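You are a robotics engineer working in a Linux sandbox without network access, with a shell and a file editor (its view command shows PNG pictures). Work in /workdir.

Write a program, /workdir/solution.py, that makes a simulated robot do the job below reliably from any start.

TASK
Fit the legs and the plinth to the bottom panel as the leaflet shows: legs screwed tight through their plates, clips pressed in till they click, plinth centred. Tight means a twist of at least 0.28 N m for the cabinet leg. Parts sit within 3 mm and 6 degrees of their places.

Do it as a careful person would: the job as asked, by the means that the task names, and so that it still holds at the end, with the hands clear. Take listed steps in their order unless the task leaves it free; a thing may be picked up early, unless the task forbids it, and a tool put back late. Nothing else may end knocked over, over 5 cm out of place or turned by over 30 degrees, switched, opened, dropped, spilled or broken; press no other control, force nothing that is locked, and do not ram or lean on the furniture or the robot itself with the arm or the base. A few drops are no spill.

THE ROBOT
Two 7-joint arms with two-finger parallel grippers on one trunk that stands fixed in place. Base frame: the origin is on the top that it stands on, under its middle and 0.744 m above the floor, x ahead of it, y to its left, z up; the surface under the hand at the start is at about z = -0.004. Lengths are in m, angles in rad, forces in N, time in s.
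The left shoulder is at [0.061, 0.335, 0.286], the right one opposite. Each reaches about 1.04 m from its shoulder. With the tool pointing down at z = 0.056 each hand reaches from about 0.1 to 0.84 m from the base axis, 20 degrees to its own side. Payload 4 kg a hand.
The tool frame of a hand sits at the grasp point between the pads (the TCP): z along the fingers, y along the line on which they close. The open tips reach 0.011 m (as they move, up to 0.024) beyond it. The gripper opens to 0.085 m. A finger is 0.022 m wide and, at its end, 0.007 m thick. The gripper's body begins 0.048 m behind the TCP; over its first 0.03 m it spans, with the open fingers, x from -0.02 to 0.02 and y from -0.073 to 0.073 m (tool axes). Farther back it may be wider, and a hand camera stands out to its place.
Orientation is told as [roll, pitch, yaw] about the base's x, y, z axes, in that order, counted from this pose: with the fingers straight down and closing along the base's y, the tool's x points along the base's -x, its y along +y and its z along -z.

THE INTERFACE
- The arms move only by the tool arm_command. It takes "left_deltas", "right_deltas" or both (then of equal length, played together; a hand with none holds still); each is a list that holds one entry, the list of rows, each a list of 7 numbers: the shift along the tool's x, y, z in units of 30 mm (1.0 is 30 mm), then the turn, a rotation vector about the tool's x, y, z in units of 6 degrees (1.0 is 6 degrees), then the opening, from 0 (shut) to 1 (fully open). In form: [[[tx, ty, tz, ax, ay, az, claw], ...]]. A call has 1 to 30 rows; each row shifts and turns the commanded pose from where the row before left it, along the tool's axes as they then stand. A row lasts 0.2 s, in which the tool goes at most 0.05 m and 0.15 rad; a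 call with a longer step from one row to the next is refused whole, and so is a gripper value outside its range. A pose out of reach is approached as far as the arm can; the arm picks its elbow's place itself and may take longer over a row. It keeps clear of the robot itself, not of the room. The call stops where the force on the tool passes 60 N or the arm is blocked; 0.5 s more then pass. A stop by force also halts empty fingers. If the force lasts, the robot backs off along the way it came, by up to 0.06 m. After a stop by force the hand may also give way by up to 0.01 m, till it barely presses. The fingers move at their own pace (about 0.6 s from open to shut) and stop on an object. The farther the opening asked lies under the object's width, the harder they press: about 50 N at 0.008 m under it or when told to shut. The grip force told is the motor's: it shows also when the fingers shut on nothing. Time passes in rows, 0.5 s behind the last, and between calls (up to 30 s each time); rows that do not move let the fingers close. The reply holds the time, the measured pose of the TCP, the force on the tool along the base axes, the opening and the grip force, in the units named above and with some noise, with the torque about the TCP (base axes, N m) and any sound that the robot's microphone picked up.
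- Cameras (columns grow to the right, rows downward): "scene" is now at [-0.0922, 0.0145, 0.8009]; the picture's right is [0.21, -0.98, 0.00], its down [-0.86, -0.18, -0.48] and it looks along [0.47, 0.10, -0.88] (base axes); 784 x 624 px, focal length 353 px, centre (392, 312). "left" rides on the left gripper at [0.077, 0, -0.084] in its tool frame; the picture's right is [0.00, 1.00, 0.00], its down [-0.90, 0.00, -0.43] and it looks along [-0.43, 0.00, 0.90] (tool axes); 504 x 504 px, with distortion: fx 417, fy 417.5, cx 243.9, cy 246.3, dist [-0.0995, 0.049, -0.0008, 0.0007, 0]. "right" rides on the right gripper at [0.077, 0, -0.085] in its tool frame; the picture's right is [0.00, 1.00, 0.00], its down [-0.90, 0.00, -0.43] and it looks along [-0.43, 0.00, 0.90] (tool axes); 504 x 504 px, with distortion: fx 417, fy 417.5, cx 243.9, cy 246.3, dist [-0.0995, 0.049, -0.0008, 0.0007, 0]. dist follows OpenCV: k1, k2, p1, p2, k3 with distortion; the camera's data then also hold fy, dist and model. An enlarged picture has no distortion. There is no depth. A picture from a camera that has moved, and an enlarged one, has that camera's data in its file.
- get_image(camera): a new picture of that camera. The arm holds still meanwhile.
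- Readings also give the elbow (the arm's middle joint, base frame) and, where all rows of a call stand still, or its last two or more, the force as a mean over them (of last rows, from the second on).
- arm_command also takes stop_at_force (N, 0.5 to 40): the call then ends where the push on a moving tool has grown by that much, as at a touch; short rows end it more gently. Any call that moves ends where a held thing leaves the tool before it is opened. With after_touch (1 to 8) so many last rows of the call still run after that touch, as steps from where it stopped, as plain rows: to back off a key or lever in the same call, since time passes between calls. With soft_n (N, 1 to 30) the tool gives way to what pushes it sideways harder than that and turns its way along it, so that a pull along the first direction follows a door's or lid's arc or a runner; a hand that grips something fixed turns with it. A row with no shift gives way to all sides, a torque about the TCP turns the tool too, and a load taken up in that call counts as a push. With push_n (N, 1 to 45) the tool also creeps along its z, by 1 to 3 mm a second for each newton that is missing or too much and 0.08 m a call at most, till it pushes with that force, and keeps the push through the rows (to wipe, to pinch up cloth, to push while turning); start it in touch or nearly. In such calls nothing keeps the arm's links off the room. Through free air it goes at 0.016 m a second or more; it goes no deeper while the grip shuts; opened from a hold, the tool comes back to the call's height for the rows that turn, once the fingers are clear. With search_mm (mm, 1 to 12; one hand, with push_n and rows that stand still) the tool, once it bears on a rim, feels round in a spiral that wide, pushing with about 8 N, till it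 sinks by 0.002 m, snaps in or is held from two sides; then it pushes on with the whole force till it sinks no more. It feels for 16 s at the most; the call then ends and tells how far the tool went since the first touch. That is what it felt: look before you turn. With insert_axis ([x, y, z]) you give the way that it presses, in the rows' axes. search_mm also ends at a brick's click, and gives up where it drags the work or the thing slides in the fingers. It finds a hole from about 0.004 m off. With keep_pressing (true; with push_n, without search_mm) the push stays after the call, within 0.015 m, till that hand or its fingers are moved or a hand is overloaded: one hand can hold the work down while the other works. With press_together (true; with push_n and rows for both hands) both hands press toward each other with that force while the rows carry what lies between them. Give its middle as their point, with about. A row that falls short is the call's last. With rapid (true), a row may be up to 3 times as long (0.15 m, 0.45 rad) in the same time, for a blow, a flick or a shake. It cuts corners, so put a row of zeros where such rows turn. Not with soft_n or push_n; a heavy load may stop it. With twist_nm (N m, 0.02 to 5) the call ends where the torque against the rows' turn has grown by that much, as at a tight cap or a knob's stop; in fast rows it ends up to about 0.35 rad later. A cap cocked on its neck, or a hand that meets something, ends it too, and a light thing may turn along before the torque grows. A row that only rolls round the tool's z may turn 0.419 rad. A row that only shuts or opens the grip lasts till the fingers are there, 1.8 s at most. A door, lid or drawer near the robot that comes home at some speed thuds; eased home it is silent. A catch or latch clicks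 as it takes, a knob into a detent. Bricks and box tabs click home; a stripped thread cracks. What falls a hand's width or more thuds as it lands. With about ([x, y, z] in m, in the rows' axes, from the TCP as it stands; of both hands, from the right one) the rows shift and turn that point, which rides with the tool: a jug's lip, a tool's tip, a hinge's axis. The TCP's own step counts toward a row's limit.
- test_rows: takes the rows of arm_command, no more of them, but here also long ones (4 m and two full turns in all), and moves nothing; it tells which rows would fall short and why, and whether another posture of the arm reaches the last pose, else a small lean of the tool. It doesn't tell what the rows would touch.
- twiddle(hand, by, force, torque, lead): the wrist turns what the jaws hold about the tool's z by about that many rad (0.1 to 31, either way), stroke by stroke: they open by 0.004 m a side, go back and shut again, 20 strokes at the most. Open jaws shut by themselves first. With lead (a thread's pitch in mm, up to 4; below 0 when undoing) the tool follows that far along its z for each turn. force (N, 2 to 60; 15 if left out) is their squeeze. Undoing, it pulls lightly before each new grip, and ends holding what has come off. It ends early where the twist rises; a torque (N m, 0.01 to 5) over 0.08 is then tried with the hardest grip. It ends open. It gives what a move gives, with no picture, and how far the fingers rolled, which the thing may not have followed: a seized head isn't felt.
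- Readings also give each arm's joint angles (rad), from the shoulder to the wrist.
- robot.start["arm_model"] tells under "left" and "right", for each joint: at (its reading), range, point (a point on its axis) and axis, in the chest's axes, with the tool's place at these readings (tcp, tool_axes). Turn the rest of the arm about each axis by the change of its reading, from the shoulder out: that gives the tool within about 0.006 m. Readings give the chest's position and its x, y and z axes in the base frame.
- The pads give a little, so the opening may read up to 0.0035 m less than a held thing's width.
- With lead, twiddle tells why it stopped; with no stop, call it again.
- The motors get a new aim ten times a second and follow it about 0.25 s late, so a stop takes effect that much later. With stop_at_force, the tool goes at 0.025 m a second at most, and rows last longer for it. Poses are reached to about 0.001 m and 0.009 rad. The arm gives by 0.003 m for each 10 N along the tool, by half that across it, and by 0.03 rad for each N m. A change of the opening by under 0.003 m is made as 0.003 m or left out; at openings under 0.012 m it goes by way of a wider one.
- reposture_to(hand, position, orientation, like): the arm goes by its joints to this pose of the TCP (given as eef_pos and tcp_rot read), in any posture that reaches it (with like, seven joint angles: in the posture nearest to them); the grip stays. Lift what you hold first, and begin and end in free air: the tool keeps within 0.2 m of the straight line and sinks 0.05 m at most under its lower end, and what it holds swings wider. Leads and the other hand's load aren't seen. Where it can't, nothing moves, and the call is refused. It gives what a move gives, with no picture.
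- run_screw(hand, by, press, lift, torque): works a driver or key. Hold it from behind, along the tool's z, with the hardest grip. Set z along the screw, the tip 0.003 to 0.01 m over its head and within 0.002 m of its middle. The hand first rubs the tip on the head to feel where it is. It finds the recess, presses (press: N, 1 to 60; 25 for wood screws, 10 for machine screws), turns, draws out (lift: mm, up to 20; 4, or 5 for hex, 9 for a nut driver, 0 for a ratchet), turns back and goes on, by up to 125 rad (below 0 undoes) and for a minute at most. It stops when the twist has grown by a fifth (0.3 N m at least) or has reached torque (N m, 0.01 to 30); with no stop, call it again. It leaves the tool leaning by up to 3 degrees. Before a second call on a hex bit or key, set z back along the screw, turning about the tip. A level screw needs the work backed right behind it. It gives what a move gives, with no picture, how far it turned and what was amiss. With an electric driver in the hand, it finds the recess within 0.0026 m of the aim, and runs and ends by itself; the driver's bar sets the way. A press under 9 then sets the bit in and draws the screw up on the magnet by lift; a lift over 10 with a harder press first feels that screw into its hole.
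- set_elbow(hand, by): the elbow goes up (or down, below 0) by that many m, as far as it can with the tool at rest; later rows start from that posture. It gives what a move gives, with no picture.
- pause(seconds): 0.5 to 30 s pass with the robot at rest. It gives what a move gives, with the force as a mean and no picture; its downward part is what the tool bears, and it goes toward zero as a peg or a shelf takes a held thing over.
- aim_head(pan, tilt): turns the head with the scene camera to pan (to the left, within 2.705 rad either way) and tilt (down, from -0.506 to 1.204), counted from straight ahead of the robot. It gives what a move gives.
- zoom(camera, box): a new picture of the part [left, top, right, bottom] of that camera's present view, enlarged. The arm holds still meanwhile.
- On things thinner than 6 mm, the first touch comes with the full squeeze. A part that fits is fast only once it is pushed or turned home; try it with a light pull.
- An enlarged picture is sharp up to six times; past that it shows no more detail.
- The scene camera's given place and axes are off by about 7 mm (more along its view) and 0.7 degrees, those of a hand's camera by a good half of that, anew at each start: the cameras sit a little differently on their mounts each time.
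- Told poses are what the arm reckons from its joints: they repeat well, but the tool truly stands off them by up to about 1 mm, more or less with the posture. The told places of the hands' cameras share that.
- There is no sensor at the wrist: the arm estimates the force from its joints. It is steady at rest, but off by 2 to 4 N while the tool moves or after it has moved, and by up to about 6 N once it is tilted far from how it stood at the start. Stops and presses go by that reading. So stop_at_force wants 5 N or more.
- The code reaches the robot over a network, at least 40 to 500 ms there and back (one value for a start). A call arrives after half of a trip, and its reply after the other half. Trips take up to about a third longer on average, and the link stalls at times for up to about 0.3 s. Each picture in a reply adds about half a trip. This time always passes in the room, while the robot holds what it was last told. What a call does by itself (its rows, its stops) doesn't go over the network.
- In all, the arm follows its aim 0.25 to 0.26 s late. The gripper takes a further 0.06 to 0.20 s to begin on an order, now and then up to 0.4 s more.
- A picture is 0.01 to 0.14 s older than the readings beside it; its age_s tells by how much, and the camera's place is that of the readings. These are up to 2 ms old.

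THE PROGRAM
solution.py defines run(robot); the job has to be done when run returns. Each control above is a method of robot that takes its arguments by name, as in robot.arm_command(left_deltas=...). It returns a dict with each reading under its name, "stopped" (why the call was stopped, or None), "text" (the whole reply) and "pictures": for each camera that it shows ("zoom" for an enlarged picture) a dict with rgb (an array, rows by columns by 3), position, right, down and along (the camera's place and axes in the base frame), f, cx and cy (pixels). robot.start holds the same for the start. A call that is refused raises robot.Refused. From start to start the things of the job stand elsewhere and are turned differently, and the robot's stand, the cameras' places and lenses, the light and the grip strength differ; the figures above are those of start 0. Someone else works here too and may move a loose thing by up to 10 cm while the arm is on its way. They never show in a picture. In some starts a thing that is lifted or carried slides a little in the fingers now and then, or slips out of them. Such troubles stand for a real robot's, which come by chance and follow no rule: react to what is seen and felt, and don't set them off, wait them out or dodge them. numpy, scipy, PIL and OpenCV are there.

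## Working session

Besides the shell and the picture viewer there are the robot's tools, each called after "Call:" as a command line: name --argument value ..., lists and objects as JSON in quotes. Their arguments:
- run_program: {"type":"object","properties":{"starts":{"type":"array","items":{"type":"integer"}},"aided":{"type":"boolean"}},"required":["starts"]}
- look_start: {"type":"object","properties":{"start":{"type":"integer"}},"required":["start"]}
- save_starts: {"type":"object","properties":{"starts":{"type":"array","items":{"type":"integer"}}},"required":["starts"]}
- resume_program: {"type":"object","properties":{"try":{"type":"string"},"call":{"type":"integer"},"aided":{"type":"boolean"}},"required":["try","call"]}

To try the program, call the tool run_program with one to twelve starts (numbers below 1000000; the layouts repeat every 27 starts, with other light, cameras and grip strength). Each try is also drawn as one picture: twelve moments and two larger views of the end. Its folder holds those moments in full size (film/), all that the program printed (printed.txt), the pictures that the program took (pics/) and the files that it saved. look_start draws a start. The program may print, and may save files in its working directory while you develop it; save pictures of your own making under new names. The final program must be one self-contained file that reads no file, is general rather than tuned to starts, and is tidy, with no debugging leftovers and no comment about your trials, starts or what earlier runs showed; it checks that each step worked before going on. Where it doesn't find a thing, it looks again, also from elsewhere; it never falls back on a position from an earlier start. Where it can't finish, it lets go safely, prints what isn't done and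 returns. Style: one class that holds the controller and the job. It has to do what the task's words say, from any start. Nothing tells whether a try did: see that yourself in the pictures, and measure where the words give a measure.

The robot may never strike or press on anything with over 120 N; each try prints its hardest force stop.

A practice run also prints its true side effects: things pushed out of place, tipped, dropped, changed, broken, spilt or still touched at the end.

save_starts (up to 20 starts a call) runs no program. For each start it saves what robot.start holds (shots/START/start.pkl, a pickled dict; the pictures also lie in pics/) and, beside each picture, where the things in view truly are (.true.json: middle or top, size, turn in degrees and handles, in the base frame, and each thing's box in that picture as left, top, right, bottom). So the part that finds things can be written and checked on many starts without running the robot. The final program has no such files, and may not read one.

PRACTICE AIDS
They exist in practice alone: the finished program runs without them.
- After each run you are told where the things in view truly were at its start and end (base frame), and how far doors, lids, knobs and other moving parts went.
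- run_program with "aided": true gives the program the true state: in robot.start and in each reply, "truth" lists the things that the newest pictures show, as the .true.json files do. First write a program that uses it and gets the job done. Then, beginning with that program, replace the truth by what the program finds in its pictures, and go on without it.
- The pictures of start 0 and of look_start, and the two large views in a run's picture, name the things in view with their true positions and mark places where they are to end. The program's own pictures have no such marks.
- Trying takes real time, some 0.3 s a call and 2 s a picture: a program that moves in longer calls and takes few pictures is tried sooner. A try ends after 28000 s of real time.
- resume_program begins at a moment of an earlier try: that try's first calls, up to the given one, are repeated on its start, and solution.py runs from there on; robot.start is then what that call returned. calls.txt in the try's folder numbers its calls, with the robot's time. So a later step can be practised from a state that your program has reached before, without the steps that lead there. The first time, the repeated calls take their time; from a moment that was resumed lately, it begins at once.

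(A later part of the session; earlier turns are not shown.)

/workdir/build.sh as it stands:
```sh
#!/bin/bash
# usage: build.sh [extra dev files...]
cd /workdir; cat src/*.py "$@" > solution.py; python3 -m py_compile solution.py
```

```bash
cd /workdir && cat src/f_find.py; cat dev/trace.py dev/full.py dev/lib.py dev/t12.py dev/t13.py dev/sub.py tr.sh dev/v.py
```

```text
# ---------------------------------------------------------------- finding things

LEVEL = ((0.02, 0.02, 0.02), (1e-4, 1e-4, 0.4))
SLIDING = ((0.004, 0.004, 1e-5), (1e-4, 1e-4, 0.04))
NEARLY = ((0.002, 0.002, 0.002), (0.04, 0.04, 0.04))
RESTING = {
    "plate": [turn(X, 0), turn(X, 0.44), turn(X, -0.44), turn(Y, -0.44)],
    "leg": [turn(Y, 1.45), turn(Y, 1.75), turn(Y, 0), turn(Y, np.pi)],
    "clip": [turn(X, np.pi / 2), turn(Y, np.pi / 2), turn(X, np.pi), turn(X, 0), turn(X, 1.9), turn(X, 0.8)],
}


def make_thing(kind, pose, merit=1.0, share=1.0):
    """A thing on the bench. Once it is put in, seat is its pose in the panel's frame; once it holds, it is fast."""
    return SimpleNamespace(kind=kind, pose=pose, share=share, merit=merit, seat=None, fast=False, tries=0)


def slack_in(frame, shifts, turns):
    """The slack for fitting a pose, from how far it may shift and turn along the axes that it is given in."""
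    axes = np.kron(np.eye(2), frame[:3, :3])
    return axes.T @ np.diag(np.r_[shifts, turns] ** -2.0) @ axes


def middle_of(shape):
    return (shape.corners.min(0) + shape.corners.max(0)) / 2


def middle(thing):
    return place_of(thing.pose, middle_of(SHAPES[thing.kind]))


def seen_share(view, shape, pose):
    return in_sight(view, project(view, apply(pose, shape.skin))).mean()


def find_board(kind, lying, views, points, bench, top, taken):
    """A box that lies on the bench, by the outline of its upper face in the views and the points at its height."""
    shape, cell = SHAPES[kind], 0.003
    corners = apply(lying, shape.corners)
    half, height = np.ptp(corners, axis=0)[:2] / 2, top + np.ptp(corners[:, 2])
    frame = (shift(points.mean(0) @ bench.along * bench.along + (bench.back - BENCH_DEPTH / 2) * bench.way + height * Z)
             @ turn(Z, heading(bench.way)) @ shift([-140 * cell, -270 * cell, 0]))
    spots = apply(frame, np.moveaxis(np.mgrid[:280, :540, :1], 0, -1)[:, :, 0] * cell)
    evidence, count = 0, 0.3
    for view in views:
        pixels = project(view, spots)
        seen = cv2.erode(in_sight(view, pixels).astype(np.float32), np.ones((5, 5)))
        evidence += seen * edge_maps(sample(cv2.GaussianBlur(view.colour, (0, 0), 1), pixels))
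        count += seen
    local = apply(inverse(frame), points)
    filled = np.histogramdd(local, (np.arange(281) * cell, np.arange(541) * cell, (-0.016, 0.016, 0.035, 0.1)))[0]
    filled = cv2.blur((filled > 0).astype(np.float32), (13, 13))
    evidence *= np.where(filled[..., 0] > 0.06, 1, 0.6) * (filled[..., 2] < 0.2) / count
    for thing in taken:
        local = apply(inverse(thing.pose), spots)[..., :2]
        evidence[:, (np.abs(local) < SHAPES[thing.kind].corners.max(0)[:2] + 0.005).all(-1)] = 0
    evidence = np.pad(evidence, ((0, 0), (66, 66), (66, 66)))
    rim = np.array([[(s, t), (1, 0)] if first else [(t, s), (0, 1)]
                    for first in (0, 1) for s in (-1, 1) for t in np.linspace(-0.95, 0.95, int(half[first] / 0.01) + 3)])
    best, yaws = np.zeros(spots.shape[:2]), np.zeros(spots.shape[:2])
    for yaw in np.arange(150) * np.pi / 150:
        axes = turn(Z, yaw)[:2, :2].T
        offsets = (rim[:, 0] * half @ axes / cell).round().astype(int) + 66
        score = sum(evidence[layer, i:i + best.shape[0], j:j + best.shape[1]]
                    for (i, j), layer in zip(offsets, direction_layers((rim[:, 1] @ axes)[:, ::-1]))) / len(rim)
        yaws, best = np.where(score > best, yaw, yaws), np.maximum(score, best)
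    peak = np.unravel_index(best.argmax(), best.shape)
    upper = (corners.min(0) + corners.max(0)) / 2 + np.ptp(corners[:, 2]) / 2 * Z
    pose = shift(spots[peak]) @ turn(Z, yaws[peak] + heading(bench.way)) @ shift(-upper) @ lying
    useful = sorted(views, key=lambda view: -seen_share(view, shape, pose))[:8]
    return make_thing(kind, fit_pose(shape, pose, useful, (6, 4, 3, 3), slack_in(pose, *LEVEL))[0], best.max())


def face_panel(pose, views):
    """The panel's pose, turned half round if the clips' holes are on its other side."""
    holes = np.array(PANEL_HOLES)[-4:, :3] * 1e-3
    poses, depth = pose @ turn(Z, [0, np.pi]), 0
    for view in views:
        dips = cv2.dilate(cv2.morphologyEx(view.colour[..., 0], cv2.MORPH_BLACKHAT, np.ones((9, 9))), np.ones((5, 5)))
        pixels = project(view, apply(poses, holes))
        depth += (sample(dips, pixels).clip(0, 0.3) * in_sight(view, pixels)).sum(1)
    return poses[depth.argmax()]


def colour_maps(view):
    """How well each pixel suits a dark, a red and a metal surface, against the bench's own colour."""
    bright, red, yellow = cv2.split(cv2.GaussianBlur(view.colour, (0, 0), 1.0))
    warm = (red + yellow > 0.35) & (view.blind == 0)
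    bench = np.median(view.colour[warm][::7], axis=0) if warm.mean() > 0.03 else np.array([4.8, 0.35, 0.35])
    plain = ((0.62 - (red + yellow) / (bench[1] + bench[2])) / 0.25).clip(0, 1) * (red + yellow > -0.45)
    dark = ((bench[0] + 0.35 - bright) / 0.4).clip(0, 1)
    ruddy = ((red - 0.6 * yellow - max(bench[1] - 0.6 * bench[2], 0.08) - 0.12) / 0.15).clip(0, 1)
    return np.array([plain * dark, ruddy, plain], np.float32)


def rate_part(shape, pose, views):
    """How well the pictures' colours suit a part in that pose, and cease to at its outline."""
    rates = []
    for view in views:
        eye = place_of(inverse(pose) @ view.pose)
        index = np.flatnonzero(((eye - shape.skin) * shape.outward).sum(1) > 0)
        index = index[~crossed(shape.solids, shape.skin[index], eye)]
        pixels = project(view, apply(pose, shape.skin[index]))
        index, pixels = index[in_sight(view, pixels)], pixels[in_sight(view, pixels)].round().astype(int)
        if len(index) > 20:
            inner = silhouette(view, shape, pose, 0.002)
            outer = silhouette(view, shape, pose, 0.007) & ~inner & (view.blind == 0)
            beyond = view.suits[shape.colour.min()][outer]
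            rates.append(view.suits[shape.colour[index], pixels[:, 1], pixels[:, 0]].mean() - beyond.sum() / (len(beyond) + 1))
    return np.mean(rates) if rates else 0.0


def silhouette(view, shape, pose, margin):
    mask = np.zeros(view.blind.shape, np.uint8)
    width = int(2 * margin * view.f / length(place_of(pose) - place_of(view.pose))) + 1
    for corners in shape.pieces:
        hull = cv2.convexHull(project(view, apply(pose, corners)).clip(-9999, 9999).round().astype(np.int32))
        cv2.fillConvexPoly(mask, hull, 1)
        cv2.polylines(mask, [hull], True, 1, min(width, 200))
    return mask > 0


def guess_poses(kind, view, spot, top):
    """The poses of a part at rest near the spot that suit one picture best, with their scores."""
    shape, reach, side = SHAPES[kind], 18, 75
    zoom = length(spot - place_of(view.pose)) / view.f / (0.0011 if kind == "clip" else 0.0019)
    centre = project(view, spot)
    pixels = centre + np.moveaxis(np.mgrid[-side:side + 1, -side:side + 1][::-1], 0, -1) / zoom
    blind = ~in_sight(view, pixels)
    maps = np.concatenate([edge_maps(sample(cv2.GaussianBlur(view.colour, (0, 0), 0.4 / zoom), pixels)),
                           [sample(suits, pixels) for suits in view.suits]])
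    maps[:, blind] = 0.3
    windows = np.lib.stride_tricks.sliding_window_view(maps, (2 * reach + 1,) * 2, (1, 2))
    guesses = []
    for lying in RESTING[kind]:
        round_about = kind == "leg" and abs(lying[2, 2]) > 0.9
        found = []
        for yaw in np.linspace(0, 2 * np.pi, 1 if round_about else 40 if kind == "leg" else 24, endpoint=False):
            pose = turn(Z, yaw) @ lying @ shift(-shape.skin.mean(0))
            height = top + 0.003 - apply(pose, shape.corners)[:, 2].min()
            placed = shift(back_project(view, centre, height)) @ pose
            eye = place_of(inverse(placed) @ view.pose)
            edges = visible_edges(shape, eye)[::2]
            skin = np.flatnonzero((unit(eye - shape.skin) * shape.outward).sum(1) > 0.3)[:50]
            at = project(view, apply(placed, np.vstack([shape.edge[edges], shape.skin[skin]])))
            along = project(view, apply(placed, shape.edge[edges] + shape.along[edges])) - at[:len(edges)]
            layers = np.r_[direction_layers(along[:, ::-1] * [1, -1]), 8 + shape.colour[skin]]
            column, row = (((at - centre) * zoom).round().astype(int) + side - reach).clip(0, 2 * (side - reach)).T
            weights = np.r_[np.full(len(edges), 1 / len(edges)), np.full(len(skin), 0.6 / len(skin))]
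            scores = np.tensordot(weights.astype(np.float32), windows[layers, row, column], 1)
            offset = np.array(np.unravel_index(scores.argmax(), scores.shape))[::-1] - reach
            found.append((scores.max(), shift(back_project(view, centre + offset / zoom, height)) @ pose))
        peaks = [found[k] for k in range(len(found)) if found[k][0] >= max(found[k - 1][0], found[(k + 1) % len(found)][0])]
        usual = 0.1 if lying is RESTING[kind][0] else 0
        guesses += [(score + usual, pose) for score, pose in sorted(peaks, key=lambda guess: -guess[0])[:2]]
    return sorted(guesses, key=lambda guess: -guess[0])


def settle_depth(shape, pose, views):
    """Slide a guess along the first view's line of sight to where the other views see the part."""
    sight = unit(place_of(views[0].pose) - place_of(pose))
    shifts = np.arange(-0.012, 0.05, 0.003)[:, None] * sight
    scores = -0.5 * length(shifts)
    for view in views[1:]:
        index, _, normals, _ = drawn_edges(shape, pose, view)
        if len(index) > 20:
            scores += score_shifts(view.edges, view.zoom, view, apply(pose, shape.edge[index]), direction_layers(normals), shifts)
    return shift(shifts[scores.argmax()]) @ pose


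def fit_part(kind, pose, views, rough=4.0):
    shape = SHAPES[kind]
    pose, share = fit_pose(shape, pose, views, np.geomspace(rough, 0.8, 6))
    seen = min(1, 0.3 + np.mean([seen_share(view, shape, pose) for view in views]))
    return make_thing(kind, pose, (share + 0.5 * rate_part(shape, pose, views)) * seen, share)


def polish(part, views):
    """Fit the part again from poses round the one found, for as long as that gives a better fit."""
    for _ in range(3):
        pivot, sight = middle(part), unit(middle(part) - place_of(views[0].pose))
        nudges = [*turn(np.vstack([np.eye(3), -np.eye(3)]), np.full(6, 0.2)), shift(0.008 * sight), shift(-0.008 * sight)]
        best = max((fit_part(part.kind, shift(pivot) @ nudge @ shift(-pivot) @ part.pose, views, 3) for nudge in nudges),
                   key=lambda other: other.merit)
        if best.merit < part.merit + 0.015:
            break
        part = best
    return part


def prepare(views):
    for view in views:
        view.zoom = min(1.0, place_of(view.pose)[2] / view.f / 0.0012)
        view.suits, view.edges = colour_maps(view), edge_maps(scaled(view.colour, view.zoom))


def part_near(kinds, spot, views, top, tries):
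    guesses = sorted([(*guess, kind) for kind in kinds for guess in guess_poses(kind, views[0], spot, top)[:tries - 1]],
                     key=lambda guess: -guess[0])
    return max((fit_part(kind, settle_depth(SHAPES[kind], pose, views), views) for _, pose, kind in guesses[:tries]),
               key=lambda part: part.merit)


def find_parts(views, known, barred, top):
    """The small parts in a scan that are not yet known, but for where the height map barred hides the bench."""
    view, found = views[0], []
    pixels = np.moveaxis(np.indices(view.blind.shape)[::-1], 0, -1)[::4, ::4]
    hidden = sum(barred[cell_of(back_project(view, pixels, top + z))] > z for z in np.arange(0, 0.2, 0.03))
    free = (view.blind == 0) & (cv2.resize(hidden.astype(np.uint8), view.size) == 0)
    plain = view.suits[METAL]
    for thing in known:
        covered = silhouette(view, SHAPES[thing.kind], thing.pose, 0.005)
        if thing.kind == "panel" or "holder" in thing.kind:
            plain = np.where(covered, view.suits[DARK], plain)
        elif thing.kind != "rest":
            free &= ~covered
    scale = view.f / (place_of(view.pose)[2] - top)
    for suits, kinds, width in ((view.suits[RED], ("clip",), 0.02), (plain, ("plate", "leg"), 0.034)):
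        left = suits * free
        for _ in range(9):
            blobs = cv2.GaussianBlur(left, (0, 0), 0.35 * width * scale, borderType=cv2.BORDER_CONSTANT)
            _, most, _, pixel = cv2.minMaxLoc(blobs)
            if most < 0.33:
                break
            part = part_near(kinds, back_project(view, pixel, top + 0.02), views, top, 4)
            cv2.circle(left, pixel, int(0.7 * width * scale), 0, -1)
            if part.share > 0.3 and part.merit > 0.4:
                left[silhouette(view, SHAPES[part.kind], part.pose, 0.004)] = 0
                found.append(part)
    return found


# ======== dev tracing
import time as _time, pickle as _pickle
np.set_printoptions(precision=4,suppress=True,linewidth=170)
def show(T): return 'p=(%.1f %.1f %.1f) r=(%.1f %.1f %.1f)'%(*place_of(T)*1e3,*np.degrees(turn_of(T)))
_LOG=open('trace.txt','w',buffering=1); _T0=_time.time(); _VIEWS=open('views.pkl','wb'); _N=[0]
def log(*a): print(*a,file=_LOG)
_call=PlinthBaseJob.call
def _traced(self,name,**k):
    t=_time.time(); c0=self.state.get('clock')
    h=k.get('hand') or ('left' if 'left_deltas' in k else 'right' if 'right_deltas' in k else None)
    q0=self.posture(h) if h else None
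    try: r=_call(self,name,**k)
    except RuntimeError as e: log('   REFUSED',name,e,{a:np.round(b,3) if isinstance(b,list) else b for a,b in k.items() if 'deltas' not in a}); raise
    _N[0]+=1
    if h and name!='test_rows':
        extra={a:b for a,b in k.items() if 'deltas' not in a and a not in('hand','position','orientation','like')}
        if 'like' in k: extra='dq %.2f off %.2f q %s'%(np.abs(q0-k['like']).max(),np.abs(self.posture(h)-k['like']).max(),np.round(self.posture(h),2))
        news={a:b for a,b in r.items() if not a.startswith(('left','right','chest','head','hardest','stops so')) and a not in('text','pictures','truth','clock','stopped')}
        log('   #%d t=%.1f(+%.1f) real %.0f(+%.1f)'%(_N[0],r['clock'],r['clock']-c0,_time.time()-_T0,_time.time()-t),name[:9],h[0],'p',r[h+'_eef_pos'],'F',r[h+'_force'],'T',r[h+'_wrist_torque'],'w',r[h+'_opening'],r[h+'_grasp_force'],extra or '',('STOP '+r['stopped']) if r['stopped'] else '',news or '')
    return r
PlinthBaseJob.call=_traced
_look=PlinthBaseJob.look; _NV=[0]
def _tlook(self,camera,*a,**k):
    v=_look(self,camera,*a,**k); import sys,glob
    v.n=_NV[0]; _NV[0]+=1
    d={a:b for a,b in vars(v).items() if a not in('colour','rgb','blind')}
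    d.update(blind=cv2.imencode('.png',v.blind)[1],file=max(glob.glob('pics/*_zoom.png'),key=lambda f:int(f[5:].split('_')[0])),camera=camera,why=[n for n in (sys._getframe(i).f_code.co_name for i in (1,2,3,4)) if n not in('_l2','_tlook','<listcomp>','<genexpr>')][0],truth=self.state.get('truth'),
             state={a:b for a,b in self.state.items() if a.startswith(('left_','right_','clock'))},bench=self.bench,top=self.top,mount=dict(self.mount),told=dict(self.told_mount),
             parts=[dict(vars(p)) for p in self.things],held={h:(dict(vars(x)) if x else None) for h,x in self.held.items()})
    _pickle.dump(d,_VIEWS); _VIEWS.flush()
    log('   view',v.n,camera,d['why'],d['file'])
    return v
PlinthBaseJob.look=_tlook
def _watch(name):
    f=getattr(PlinthBaseJob,name)
    def g(self,*a,**k):
        t=_time.process_time(); log('>',name,*[np.round(x,3) if isinstance(x,np.ndarray) and x.ndim==1 else (x.kind,np.round(place_of(x.pose),3)) if hasattr(x,'kind') else x if isinstance(x,(str,int,float)) else '' for x in a])
        try: return f(self,*a,**k)
        except RuntimeError as e: log('FAIL',name,e); raise
    setattr(PlinthBaseJob,name,g)
for _n in ('scan','make_room','inspect','pick','set_down','tighten','insert','press','centre','review','search','recover','plan','advance'):
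    if hasattr(PlinthBaseJob,_n): _watch(_n)
def checkpoint(j,tag=''):
    d={a:b for a,b in vars(j).items() if a not in('robot','field','first','state')}
    d['first']={c:SimpleNamespace(pose=v.pose,f=v.f,centre=v.centre,size=v.size) for c,v in j.first.items()}
    d['state']={a:b for a,b in j.state.items() if a!='pictures'}; d['heights']=cv2.imencode('.png',(j.heights*1e4).astype(np.uint16))[1]
    _pickle.dump(d,open('ck_%d.pkl'%_N[0],'wb')); log('CHECKPOINT',_N[0],tag)
def restore(robot,run,n):
    j=PlinthBaseJob.__new__(PlinthBaseJob); vars(j).update(_pickle.load(open('/workdir/runs/%s/ck_%d.pkl'%(run,n),'rb')))
    j.heights=cv2.imdecode(j.heights,-1).astype(np.float32)*1e-4
    j.robot=robot; j.state.update(robot.start); j.map_obstacles(); _N[0]=n
    return j
def run(robot):
    j=PlinthBaseJob(robot); j.begin(); j.work(); checkpoint(j,'end')
import glob,json,pickle,sys,time,os
open('/workdir/tmp/all.py','w').write(''.join(open(_f).read() for _f in sorted(glob.glob('/workdir/src/*.py'))))
exec(compile(open('/workdir/tmp/all.py').read(),'/workdir/tmp/all.py','exec'))
np.set_printoptions(precision=4,suppress=True,linewidth=170)
def load(path,corr=np.eye(4)):
    d=json.load(open(path.replace('.png','.json'))); d['rgb']=cv2.imread(path)[...,::-1].copy()
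    if 'dist' in d:
        K=np.array([[d['f'],0,d['cx']-.5],[0,d['fy'],d['cy']-.5],[0,0,1]]); K2=K.copy(); K2[1,1]=d['f']
        d['rgb']=cv2.undistort(d['rgb'],K,np.array(d['dist']),None,K2)
    return make_view(d,corr)
def draw(view,items,k=1):
    im=cv2.resize(np.ascontiguousarray(view.rgb[...,::-1]),None,fx=k,fy=k,interpolation=cv2.INTER_CUBIC)
    for shape,pose in items:
        idx,px,n,o=drawn_edges(shape,pose,view)
        for p,oo in zip(px,o): cv2.circle(im,tuple(int(v) for v in np.round(((p+.5)*k-.5)*16)),14,(0,255,0) if oo else (255,255,0),-1,cv2.LINE_AA,4)
    return im
def sheet(ims,cols,out='/workdir/tmp/a.png',size=None):
    if size: ims=[cv2.resize(i,None,fx=size/max(i.shape[:2]),fy=size/max(i.shape[:2]),interpolation=cv2.INTER_AREA) for i in ims]
    H=max(i.shape[0] for i in ims); W=max(i.shape[1] for i in ims)
    ims=[cv2.copyMakeBorder(i,0,H-i.shape[0],0,W-i.shape[1],0) for i in ims]
    while len(ims)%cols: ims.append(np.zeros_like(ims[0]))
    cv2.imwrite(out,np.vstack([np.hstack(ims[k:k+cols]) for k in range(0,len(ims),cols)]))
def show(T): return 'p=%s r=%s'%(np.round(place_of(T)*1e3,2),np.round(np.degrees(turn_of(T)),2))
M0=shift([0.0767,-0.0005,-0.0833]); M0[:3,:3]=np.c_[[0,1,0],unit(np.array([-0.9025,0,-0.4307])),unit(np.array([-0.4307,0,0.9025]))]
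def records(run):
    run=run if run.startswith('/') else '/workdir/runs/'+run
    f=open(run+'/views.pkl','rb'); out=[]
    while True:
        try: d=pickle.load(f)
        except (EOFError,pickle.UnpicklingError): return out
        d['run']=run; out.append(d)
def unpack(d):
    v=load(d['run']+'/'+d['file'])
    for a,b in d.items(): setattr(v,a,b)
    v.blind=cv2.imdecode(d['blind'],0); return v
def offline(d):
    "a job object in the state of a recorded view"
    s=int(d['run'].split('start')[-1])%27
    j=PlinthBaseJob(SimpleNamespace(start=pickle.load(open(f'/workdir/shots/{s}/start.pkl','rb'))))
    j.state.update(d['state']); j.bench=d['bench']; j.top=d['top']; j.mount=d['mount']; j.told_mount=d['told']
    j.things=[SimpleNamespace(**p) for p in d['parts']]; j.held={h:(SimpleNamespace(**x) if x else None) for h,x in d['held'].items()}
    return j
KIND={'bottom panel':'panel','leg plate':'plate','cabinet leg':'leg','plinth clip':'clip','plinth board':'plinth'}
def centre_of(kind): c=SHAPES[kind].corners; return (c.min(0)+c.max(0))/2
def upright_truth(t): k=KIND[t['name']]; return shift(t['centre'])@turn(Z,np.radians(t['yaw']))@shift(-centre_of(k))
DATA=sorted([os.path.basename(r) for r in glob.glob('/workdir/runs/01[012]_start*') if not r.endswith(('010_start0','011_start23'))],key=lambda r:int(r.split('start')[1]))
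def scans_of(run):
    R=records(run)[9:]; S=[[unpack(d) for d in R[i:i+3]] for i in range(0,len(R)-2,3)]
    return [s for s in S if s[0].pose[2,3]>0.36],[s for s in S if s[0].pose[2,3]<=0.36],R[0]['bench'],all_truth(run)
def map_image(H,bench,u,truth=(),k=330):
    g=np.moveaxis(np.mgrid[0:int(0.8*k),0:int(1.5*k)],0,-1)/k
    P=(bench.back-g[...,:1])*bench.way+(u+0.75-g[...,1:])*bench.along
    im=cv2.applyColorMap((np.sqrt(H[cell_of(P)].clip(0)/0.28)*255).astype(np.uint8),cv2.COLORMAP_TURBO)
    for t in truth:
        c=np.array(t['centre'])
        if KIND.get(t['name']) in('plate','leg','clip'): cv2.circle(im,(int((u+0.75-c@bench.along)*k),int((bench.back-c@bench.way)*k)),3,(255,255,255),1)
    return im
def all_truth(run):
    tr=pickle.load(open('/workdir/runs/'+run+'/truth.pkl','rb')) if os.path.exists('/workdir/runs/'+run+'/truth.pkl') else []
    for f in glob.glob('/workdir/shots/%d/pics/*.true.json'%(int(run.split('start')[1])%27)): tr+=json.load(open(f))['things']
    return list({(t['name'],tuple(t['centre'])):t for t in tr if 'centre' in t}.values())
exec(open('dev/lib.py').read())
log=lambda *a:None
print(len(hand_balls(0.03)),hand_balls(0.03)[[0,2,24,26]])
W={}
for run in DATA:
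    far,near,b,tr=scans_of(run); j=offline(records(run)[9]); j.survey=lambda *a:far
    for s in far: prepare(s)
    t=time.time(); j.take_stock(); W[run]=(j.things,j.heights,j.top)
    print(run,round(time.time()-t),' '.join('%s%.2f'%(p.kind[0],p.merit) for p in sorted(j.things[5:],key=lambda p:(p.kind,-p.merit))))
pickle.dump(W,open('tmp/worlds.pkl','wb'))
exec(open('dev/lib.py').read())
LINE=[]
log=lambda *a:LINE.append(' '.join(map(str,a)))
W=pickle.load(open('tmp/worlds.pkl','rb'))
for run in DATA:
    if len(sys.argv)>1 and run.split('start')[1] not in sys.argv[1:]: continue
    j=offline(records(run)[9]); j.things,j.heights,j.top=W[run]; j.panel=j.things[0]; line=run[9:]; t=time.time()
    j.top=[x for x in all_truth(run) if x['name']=='bottom panel'][0]['foot_top_z'][0]; j.panel.pose[2,3]=j.top+0.016
    for p in j.things:
        if p.kind in RESTING:
            if p.kind=='leg': p.pose=rolled_level(p.pose)
            sunk=j.top-apply(p.pose,SHAPES[p.kind].corners)[:,2].min(); p.pose=shift(sunk*(sunk>-0.0025)*Z)@p.pose
    for kind in SEATS:
        line+=' |'
        parts=sorted(j.loose(kind),key=lambda p:-p.merit)[:len(SEATS[kind])]; fails=0
        while parts and fails<len(parts):
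            p=parts.pop(0)
            for k in range(4):
                try: pl=j.plan(p)
                except RuntimeError: line+=' NONE%s'%np.round(middle(p)[:2],2); parts.append(p); fails+=1; break
                p.pose=pl.goal; line+=' %s%.1f'%(pl.hand[0],pl.cost); fails=0
                if pl.seat is not None: p.seat=pl.seat; break
                line+='>'
        for p,s in zip(parts,j.free_seats(kind)): p.seat=s
        j.move_panel(j.panel.pose)
        for p in j.seated(kind):
            try:
                if kind=='leg': s,h=j.plan_tightening(p); line+=' T%s/%s%.1f/%.0f'%(LINE[-1].split()[1],s.hand[0],s.arc,np.degrees(turn_of(s.grasp@FINGERS_DOWN)[1]))
                if kind=='clip': s=j.plan_touch(p,PRESSES,0); line+=' P%.1f'%s.cost
            except RuntimeError: line+=' NOFAST'
    print(line,round(time.time()-t),flush=True)
def sub(f,a,b,n=1):
    f=f if f.startswith('/') else '/workdir/src/'+f
    s=open(f).read(); assert s.count(a)>=1,(f,a); assert n==0 or s.count(a)==n,(s.count(a),a); open(f,'w').write(s.replace(a,b))
def redef(f,name,new):
    "replace a whole def (top-level or method) by new text"
    import re
    f=f if f.startswith('/') else '/workdir/src/'+f
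    L=open(f).read().split('\n')
    i=[k for k,l in enumerate(L) if re.match(r'\s*def '+name+r'\(',l)]; assert len(i)==1,(name,i); i=i[0]
    ind=len(L[i])-len(L[i].lstrip()); j=i+1
    while j<len(L) and (not L[j].strip() or len(L[j])-len(L[j].lstrip())>ind): j+=1
    while not L[j-1].strip(): j-=1
    new=new.strip('\n')
    if not new:
        while j<len(L) and not L[j].strip(): j+=1
    open(f,'w').write('\n'.join(L[:i]+(new.split('\n') if new else [])+L[j:]))
#!/bin/bash
# compact trace
grep -v "^   view\|reposture\|^left_\|^right_\|^clock\|^chest\|^head\|make_room\|^> scan" /workdir/runs/$1*/trace.txt | sed 's/real [0-9]*([+0-9.]*) //; s/arm_comma //; s/STOP stopped in row \([0-9]*\) ([a-z ]*): \(.\{30\}\).*/STOP \1 \2/' | cut -c1-${2:-260}
# usage: v.py run n1 n2 ...  : recorded views with the believed things drawn in
exec(open('/workdir/dev/lib.py').read())
run=glob.glob('/workdir/runs/'+sys.argv[1]+'*')[0]; R={d['n']:d for d in records(run)}; ims=[]
ns=[int(a) for a in sys.argv[2:] if a.isdigit()] or [n for n,d in R.items() if d['why'] in sys.argv[2:]]
for n in ns:
    d=R[n]; v=unpack(d); e=R.get(n+1,d)
    items=[(SHAPES[p['kind']],p['pose']) for p in e['parts']]
    h=e['held'].get(d['camera']) or d['held'].get(d['camera'])
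    if h and d['held'].get(d['camera']): items.append((SHAPES[h['kind']],v.tool@h['pose']))
    im=draw(v,[] if 'raw' in sys.argv else items); cv2.putText(im,'%d %s'%(n,d['why']),(4,16),0,0.55,(255,0,255),2); ims.append(im)
c=min(len(ims),4 if len(ims)>6 else 3); sheet(ims,c,size=min(504,1400//c))
```

View /workdir/start0/pics/000_scene.png

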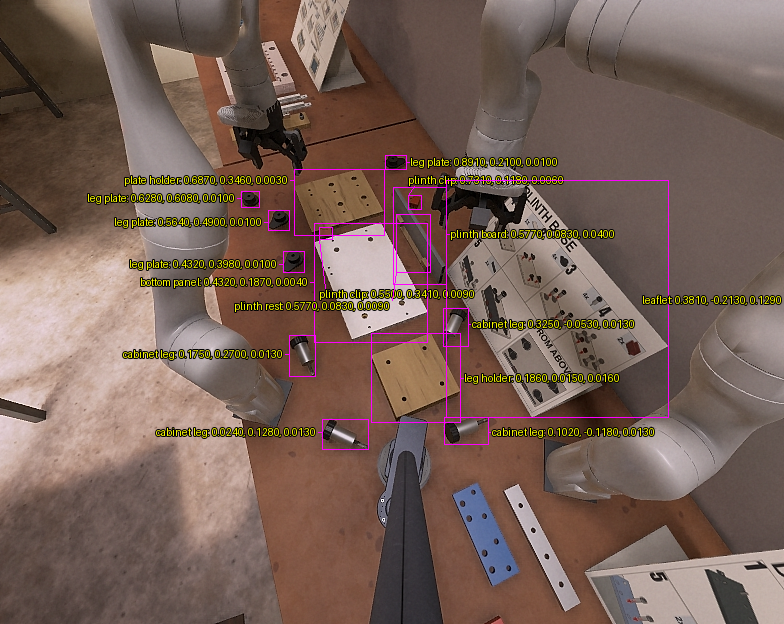

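```bash
cd /workdir; ./build.sh dev/trace.py dev/full.py; ls runs | tail -12; df -h . | tail -1
```

```text
# Notes (dev only)
Leaflet: 1 panel, 2 4x plates (tails outward, along panel's long axis), 3 4x legs, 4 2x clips, 5 plinth into clips.
Arms = Kinova Gen3 on table at (0.06,+-0.33); Robotiq 2F85. shots/N has start.pkl + truth for 27 layouts (23 has no truth).
011_start9
012_start14
012_start2
012_start23
013_start2
013_start23
014_start2
015_start2
016_start2
017_start2
018_start2
019_start2
/dev/vda        252G  2.9G   79G   4% /
```

Call:
run_program --starts '[2,9,12,23]' --aided true

```text
start 2: the program ran to its end; ended at 1742 s after 1161 calls; force stops 0; side effects: none; picture: runs/020_start2/film.png
truly, at the start (base frame, m): bottom panel middle [0.259, -0.166, 0.008], turned 71.0 degrees; leg plate middle [0.21, 0.286, 0.014], turned 20.0 degrees; leg plate middle [0.396, 0.139, 0.02], turned -81.0 degrees; leg plate middle [0.139, 0.06, 0.014], turned 176.0 degrees; leg plate middle [0.565, -0.025, 0.014], turned -1.0 degrees; plinth board middle [0.49, -0.116, 0.044], turned -75.0 degrees; cabinet leg middle [0.523, -0.327, 0.016], turned 29.0 degrees; cabinet leg middle [0.19, -0.448, 0.016], turned -4.0 degrees; cabinet leg middle [0.293, -0.552, 0.016], turned 134.0 degrees; cabinet leg middle [0.496, -0.525, 0.016], turned -30.0 degrees; plinth clip middle [0.508, 0.267, 0.009], turned -69.0 degrees; plinth clip middle [0.502, 0.104, 0.009], turned -32.0 degrees; plinth rest middle [0.49, -0.116, 0.013], turned -75.0 degrees; bush plate middle [0.448, -0.754, 0.006], turned -81.0 degrees; leg holder middle [0.396, -0.433, 0.02], turned -81.0 degrees; jig fence middle [0.54, -0.795, 0.007], turned -81.0 degrees
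truly, at the end (base frame, m): bottom panel middle [0.261, -0.158, 0.008], turned 69.0 degrees; leg plate middle [0.351, -0.061, 0.021], turned 69.0 degrees; leg plate middle [0.264, -0.289, 0.021], turned -111.0 degrees; leg plate middle [0.171, -0.253, 0.021], turned -111.0 degrees; leg plate middle [0.258, -0.026, 0.021], turned 69.0 degrees; plinth board middle [0.49, -0.116, 0.044], turned -75.0 degrees; cabinet leg middle [0.254, -0.035, 0.051], turned -11.0 degrees; cabinet leg middle [0.174, -0.245, 0.051], turned -94.0 degrees; cabinet leg middle [0.348, -0.071, 0.051], turned 81.0 degrees; cabinet leg middle [0.268, -0.28, 0.051], turned -1.0 degrees; plinth clip middle [0.361, -0.143, 0.025], turned -111.0 degrees; plinth clip middle [0.326, -0.236, 0.025], turned -111.0 degrees; leg holder middle [0.396, -0.433, 0.02], turned -81.0 degrees; plinth rest middle [0.49, -0.116, 0.013], turned -75.0 degrees; leaflet middle [0.686, -0.357, 0.132], turned -81.0 degrees; plate holder middle [0.316, 0.161, 0.007], turned -81.0 degrees
Trying again: reposture_to was refused: it found no way there; nothing moved
Trying again: reposture_to was refused: it found no way there; nothing moved
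Trying again: reposture_to was refused: it found no way there; nothing moved
Trying again: reposture_to was refused: it found no way there; nothing moved
Trying again: reposture_to was refused: it found no way there; nothing moved
Trying again: the leg is not where it was
Trying again: reposture_to was refused: it found no way there; nothing moved
Trying again: reposture_to was refused: it found no way there; nothing moved
Trying again: reposture_to was refused: it found no way there; nothing moved
Trying again: reposture_to was refused: it found no way there; nothing moved
Trying again: reposture_to was refused: it found no way there; nothing moved
Trying again: the leg has been moved
Trying again: the leg is not where it was
Trying again: the leg has been moved
Trying again: the leg has been moved
Trying again: the leg has been moved
Trying again: the leg has been moved
Trying again: the panel is not where it was
Trying again: the clip has been moved
Trying again: the clip does not go in
Trying again: the clip has been moved
Not done: clip, plinth

start 9: the program ran to its end; ended at 1869 s after 1118 calls; force stops 0; side effects: pl clip1 is still touched; picture: runs/020_start9/film.png
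truly, at the start (base frame, m): bottom panel middle [0.298, -0.099, 0.007], turned 90.0 degrees; leg plate middle [0.459, 0.153, 0.013], turned 176.0 degrees; leg plate middle [0.41, 0.342, 0.013], turned -176.0 degrees; leg plate middle [0.06, 0.194, 0.013], turned 49.0 degrees; leg plate middle [0.565, 0.168, 0.013], turned 55.0 degrees; plinth board middle [0.448, -0.049, 0.043], turned -89.0 degrees; cabinet leg middle [0.256, -0.529, 0.016], turned -127.0 degrees; cabinet leg middle [0.196, -0.367, 0.054], turned 115.0 degrees; cabinet leg middle [0.441, -0.435, 0.016], turned 58.0 degrees; cabinet leg middle [0.411, -0.353, 0.016], turned 172.0 degrees; plinth clip middle [0.144, 0.062, 0.008], turned -172.0 degrees; plinth clip middle [0.113, -0.114, 0.008], turned -103.0 degrees; leg holder middle [0.277, -0.384, 0.019], turned -91.0 degrees; plinth rest middle [0.448, -0.049, 0.012], turned -89.0 degrees; leaflet middle [0.602, -0.353, 0.131], turned -87.0 degrees; bush plate middle [0.331, -0.724, 0.005], turned -87.0 degrees
truly, at the end (base frame, m): bottom panel middle [0.296, -0.1, 0.007], turned 87.0 degrees; leg plate middle [0.339, -0.224, 0.021], turned -93.0 degrees; leg plate middle [0.351, 0.019, 0.021], turned 87.0 degrees; leg plate middle [0.252, 0.024, 0.021], turned 87.0 degrees; leg plate middle [0.239, -0.219, 0.021], turned -93.0 degrees; plinth board middle [0.448, -0.049, 0.043], turned -89.0 degrees; cabinet leg middle [0.352, 0.009, 0.051], turned 170.0 degrees; cabinet leg middle [0.24, -0.209, 0.051], turned 82.0 degrees; cabinet leg middle [0.34, -0.214, 0.051], turned 95.0 degrees; cabinet leg middle [0.252, 0.014, 0.051], turned 136.0 degrees; plinth clip middle [0.387, -0.055, 0.025], turned -93.0 degrees; plinth clip middle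 [0.56, 0.077, 0.088], turned -148.0 degrees; plinth rest middle [0.448, -0.049, 0.012], turned -89.0 degrees; plate holder middle [0.295, 0.201, 0.006], turned -87.0 degrees; leg holder middle [0.277, -0.384, 0.019], turned -91.0 degrees; leaflet middle [0.602, -0.353, 0.131], turned -87.0 degrees
Trying again: the leg has been moved
Trying again: the leg has been moved
Trying again: the leg has been moved
Trying again: the leg has been moved
Trying again: the leg has been moved
Trying again: the leg has been moved
Trying again: the leg has been moved
Trying again: the leg has been moved
Trying again: the leg has been moved
Trying again: the leg has been moved
Trying again: the leg has been moved
Trying again: the leg has been moved
Trying again: the leg has been moved
Trying again: reposture_to was refused: it found no way there; nothing moved
Trying again: the clip does not go in
Trying again: reposture_to was refused: it found no way there; nothing moved
Trying again: reposture_to was refused: it found no way there; nothing moved
Trying again: reposture_to was refused: it found no way there; nothing moved
Trying again: reposture_to was refused: it found no way there; nothing moved
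Trying again: reposture_to was refused: it found no way there; nothing moved
Trying again: reposture_to was refused: it found no way there; nothing moved
Not done: clip, plinth

start 12: the program ran to its end; ended at 1630 s after 851 calls; force stops 0; side effects: none; picture: runs/020_start12/film.png
truly, at the start (base frame, m): bottom panel middle [0.306, -0.105, -0.001], turned -91.0 degrees; leg plate middle [0.218, 0.363, 0.005], turned 15.0 degrees; leg plate middle [0.119, 0.041, 0.005], turned 48.0 degrees; leg plate middle [0.318, 0.308, 0.007], turned -74.0 degrees; leg plate middle [0.539, 0.101, 0.005], turned 74.0 degrees; plinth board middle [0.461, -0.054, 0.035], turned -88.0 degrees; cabinet leg middle [0.442, -0.291, 0.008], turned -10.0 degrees; cabinet leg middle [0.225, -0.567, 0.008], turned -91.0 degrees; cabinet leg middle [0.342, -0.564, 0.008], turned 166.0 degrees; cabinet leg middle [0.206, -0.485, 0.008], turned 107.0 degrees; plinth clip middle [0.09, 0.199, 0.0], turned 18.0 degrees; plinth clip middle [0.236, 0.143, 0.013], turned -88.0 degrees; leaflet middle [0.6, -0.383, 0.124], turned -90.0 degrees; plinth rest middle [0.461, -0.054, 0.004], turned -88.0 degrees; leg holder middle [0.323, -0.412, 0.011], turned -84.0 degrees; plate holder middle [0.305, 0.18, -0.002], turned -88.0 degrees
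truly, at the end (base frame, m): bottom panel middle [0.357, -0.093, -0.001], turned -80.0 degrees; leg plate middle [0.329, -0.222, 0.013], turned -80.0 degrees; leg plate middle [0.288, 0.018, 0.013], turned 100.0 degrees; leg plate middle [0.427, -0.205, 0.013], turned -81.0 degrees; leg plate middle [0.387, 0.035, 0.013], turned 100.0 degrees; plinth board middle [0.473, -0.056, 0.019], turned -88.0 degrees; cabinet leg middle [0.425, -0.195, 0.043], turned 109.0 degrees; cabinet leg middle [0.388, 0.025, 0.043], turned -89.0 degrees; cabinet leg middle [0.29, 0.009, 0.043], turned 121.0 degrees; cabinet leg middle [0.327, -0.212, 0.043], turned 97.0 degrees; plinth clip middle [0.524, 0.075, 0.0], turned -90.0 degrees; plinth clip middle [0.156, -0.089, 0.0], turned 15.0 degrees; plinth rest middle [0.51, -0.057, 0.016], turned -85.0 degrees; plate holder middle [0.305, 0.179, -0.002], turned -88.0 degrees; leg holder middle [0.323, -0.412, 0.011], turned -84.0 degrees; leaflet middle [0.602, -0.383, 0.124], turned -90.0 degrees
Trying again: the leg has been moved
Trying again: the leg has been moved
Trying again: the leg has been moved
Trying again: the leg has been moved
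Trying again: the leg has been moved
Trying again: stopped (left hand): the held thing left the tool; the commanded pose is now the measured one
Trying again: the clip is not where it was
Trying again: the panel is not where it was
Trying again: stopped (left hand): the held thing left the tool; the commanded pose is now the measured one
Trying again: the clip is not where it was
Trying again: no way to take the clip to a seat
Trying again: no way to take the clip to a seat
Trying again: no way to take the clip to a seat
Trying again: no way to take the clip to a seat
Trying again: no way to take the clip to a seat
Trying again: no way to take the clip to a seat
Trying again: no way to take the clip to a seat
Trying again: no way to take the clip to a seat
Trying again: no way to take the clip to a seat
Trying again: no way to take the clip to a seat
Trying again: no way to take the clip to a seat
Not done: clip, plinth

start 23: the program ran to its end; ended at 1602 s after 800 calls; force stops 0; side effects: none; picture: runs/020_start23/film.png
truly, at the start (base frame, m): 
truly, at the end (base frame, m): bottom panel middle [0.44, 0.201, 0.007], turned -152.0 degrees; leg plate middle [0.523, 0.303, 0.021], turned 28.0 degrees; leg plate middle [0.308, 0.187, 0.021], turned -152.0 degrees; leg plate middle [0.57, 0.215, 0.021], turned 28.0 degrees; leg plate middle [0.357, 0.099, 0.021], turned -152.0 degrees; plinth board middle [0.537, 0.095, 0.043], turned -144.0 degrees; cabinet leg middle [0.515, 0.298, 0.051], turned -161.0 degrees; cabinet leg middle [0.317, 0.192, 0.051], turned 102.0 degrees; cabinet leg middle [0.364, 0.104, 0.051], turned -132.0 degrees; cabinet leg middle [0.562, 0.209, 0.051], turned -127.0 degrees; plinth clip middle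 [0.823, 0.431, 0.009], turned 67.0 degrees; plinth clip middle [0.442, 0.302, 0.025], turned 26.0 degrees; plate holder middle [0.674, 0.354, 0.006], turned -146.0 degrees; door hinge middle [0.984, 0.645, 0.026], turned -145.0 degrees; hinge holder middle [0.958, 0.683, 0.008], turned -145.0 degrees; door hinge middle [0.933, 0.719, 0.026], turned -145.0 degrees
Trying again: the leg has been moved
Trying again: the leg has been moved
Trying again: the leg has been moved
Trying again: no way to take the clip to a seat
Trying again: no way to take the clip to a seat
Trying again: no way to take the clip to a seat
Trying again: no way to take the clip to a seat
Trying again: no way to take the clip to a seat
Trying again: no way to take the clip to a seat
Trying again: no way to take the clip to a seat
Trying again: no way to take the clip to a seat
Trying again: no way to take the clip to a seat
Trying again: no way to take the clip to a seat
Trying again: no way to take the clip to a seat
Trying again: no way to take the clip to a seat
Trying again: no way to take the clip to a seat
Trying again: no way to take the clip to a seat
Trying again: no way to take the clip to a seat
Trying again: no way to take the clip to a seat
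Trying again: no way to take the clip to a seat
Trying again: no way to take the clip to a seat
Not done: clip, plinth
```

```bash
cd /workdir; wc -l runs/020_start*/trace.txt; grep "REFUSED\|^FAIL advance\|CHECKPOINT" runs/020_start2/trace.txt | cut -c1-300
```

```text
  1353 runs/020_start12/trace.txt
  1835 runs/020_start2/trace.txt
  1304 runs/020_start23/trace.txt
  1818 runs/020_start9/trace.txt
  6310 total
CHECKPOINT 66 plate
CHECKPOINT 93 plate
CHECKPOINT 118 plate
CHECKPOINT 146 plate
CHECKPOINT 180 plate
CHECKPOINT 180 plate
CHECKPOINT 180 plate
CHECKPOINT 180 plate
CHECKPOINT 180 leg
CHECKPOINT 204 leg
CHECKPOINT 232 leg
CHECKPOINT 264 leg
   REFUSED reposture_to reposture_to was refused: it found no way there; nothing moved {'hand': 'right', 'position': array([ 0.179, -0.245,  0.179]), 'orientation': array([ 0.   , -0.698, -2.169]), 'like': array([ 0.819,  0.392, -0.   ,  2.144,  0.102,  1.299,  0.09 ])}
FAIL advance reposture_to was refused: it found no way there; nothing moved
CHECKPOINT 286 leg
   REFUSED reposture_to reposture_to was refused: it found no way there; nothing moved {'hand': 'right', 'position': array([ 0.179, -0.245,  0.179]), 'orientation': array([ 0.   , -0.698, -2.169]), 'like': array([ 0.819,  0.392, -0.   ,  2.144,  0.102,  1.299,  0.09 ])}
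FAIL advance reposture_to was refused: it found no way there; nothing moved
CHECKPOINT 308 leg
   REFUSED reposture_to reposture_to was refused: it found no way there; nothing moved {'hand': 'right', 'position': array([ 0.179, -0.245,  0.179]), 'orientation': array([ 0.   , -0.698, -2.169]), 'like': array([ 0.819,  0.392, -0.   ,  2.144,  0.102,  1.299,  0.09 ])}
FAIL advance reposture_to was refused: it found no way there; nothing moved
CHECKPOINT 330 leg
   REFUSED reposture_to reposture_to was refused: it found no way there; nothing moved {'hand': 'right', 'position': array([ 0.179, -0.245,  0.179]), 'orientation': array([ 0.   , -0.698, -2.169]), 'like': array([ 0.819,  0.392, -0.   ,  2.144,  0.102,  1.299,  0.09 ])}
FAIL advance reposture_to was refused: it found no way there; nothing moved
CHECKPOINT 352 leg
   REFUSED reposture_to reposture_to was refused: it found no way there; nothing moved {'hand': 'right', 'position': array([ 0.179, -0.245,  0.179]), 'orientation': array([ 0.   , -0.698, -2.169]), 'like': array([ 0.819,  0.392, -0.   ,  2.144,  0.102,  1.299,  0.09 ])}
FAIL advance reposture_to was refused: it found no way there; nothing moved
CHECKPOINT 374 leg
FAIL advance the leg is not where it was
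CHECKPOINT 387 leg
   REFUSED reposture_to reposture_to was refused: it found no way there; nothing moved {'hand': 'right', 'position': array([ 0.179, -0.245,  0.179]), 'orientation': array([ 0.   , -0.698, -2.169]), 'like': array([ 0.819,  0.392, -0.   ,  2.144,  0.102,  1.299,  0.09 ])}
FAIL advance reposture_to was refused: it found no way there; nothing moved
CHECKPOINT 408 leg
   REFUSED reposture_to reposture_to was refused: it found no way there; nothing moved {'hand': 'right', 'position': array([ 0.179, -0.245,  0.179]), 'orientation': array([ 0.   , -0.698, -2.169]), 'like': array([ 0.819,  0.392, -0.   ,  2.144,  0.102,  1.299,  0.09 ])}
FAIL advance reposture_to was refused: it found no way there; nothing moved
CHECKPOINT 430 leg
   REFUSED reposture_to reposture_to was refused: it found no way there; nothing moved {'hand': 'right', 'position': array([ 0.179, -0.245,  0.179]), 'orientation': array([ 0.   , -0.698, -2.169]), 'like': array([ 0.819,  0.392, -0.   ,  2.144,  0.102,  1.299,  0.09 ])}
FAIL advance reposture_to was refused: it found no way there; nothing moved
CHECKPOINT 452 leg
   REFUSED reposture_to reposture_to was refused: it found no way there; nothing moved {'hand': 'right', 'position': array([ 0.179, -0.245,  0.179]), 'orientation': array([ 0.   , -0.698, -2.169]), 'like': array([ 0.819,  0.392, -0.   ,  2.144,  0.102,  1.299,  0.09 ])}
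FAIL advance reposture_to was refused: it found no way there; nothing moved
CHECKPOINT 474 leg
   REFUSED reposture_to reposture_to was refused: it found no way there; nothing moved {'hand': 'right', 'position': array([ 0.179, -0.245,  0.179]), 'orientation': array([ 0.   , -0.698, -2.169]), 'like': array([ 0.819,  0.392, -0.   ,  2.144,  0.102,  1.299,  0.09 ])}
FAIL advance reposture_to was refused: it found no way there; nothing moved
CHECKPOINT 496 leg
FAIL advance the leg has been moved
CHECKPOINT 508 leg
FAIL advance the leg is not where it was
CHECKPOINT 521 leg
CHECKPOINT 553 leg
FAIL advance the leg has been moved
CHECKPOINT 566 leg
FAIL advance the leg has been moved
CHECKPOINT 579 leg
CHECKPOINT 645 leg
FAIL advance the leg has been moved
CHECKPOINT 659 leg
CHECKPOINT 726 leg
CHECKPOINT 793 leg
FAIL advance the leg has been moved
CHECKPOINT 814 leg
FAIL advance the panel is not where it was
CHECKPOINT 908 clip
CHECKPOINT 930 clip
FAIL advance the clip has been moved
CHECKPOINT 944 clip
CHECKPOINT 972 clip
CHECKPOINT 992 clip
FAIL advance the clip does not go in
CHECKPOINT 1105 clip
CHECKPOINT 1144 clip
FAIL advance the clip has been moved
CHECKPOINT 1151 end
```

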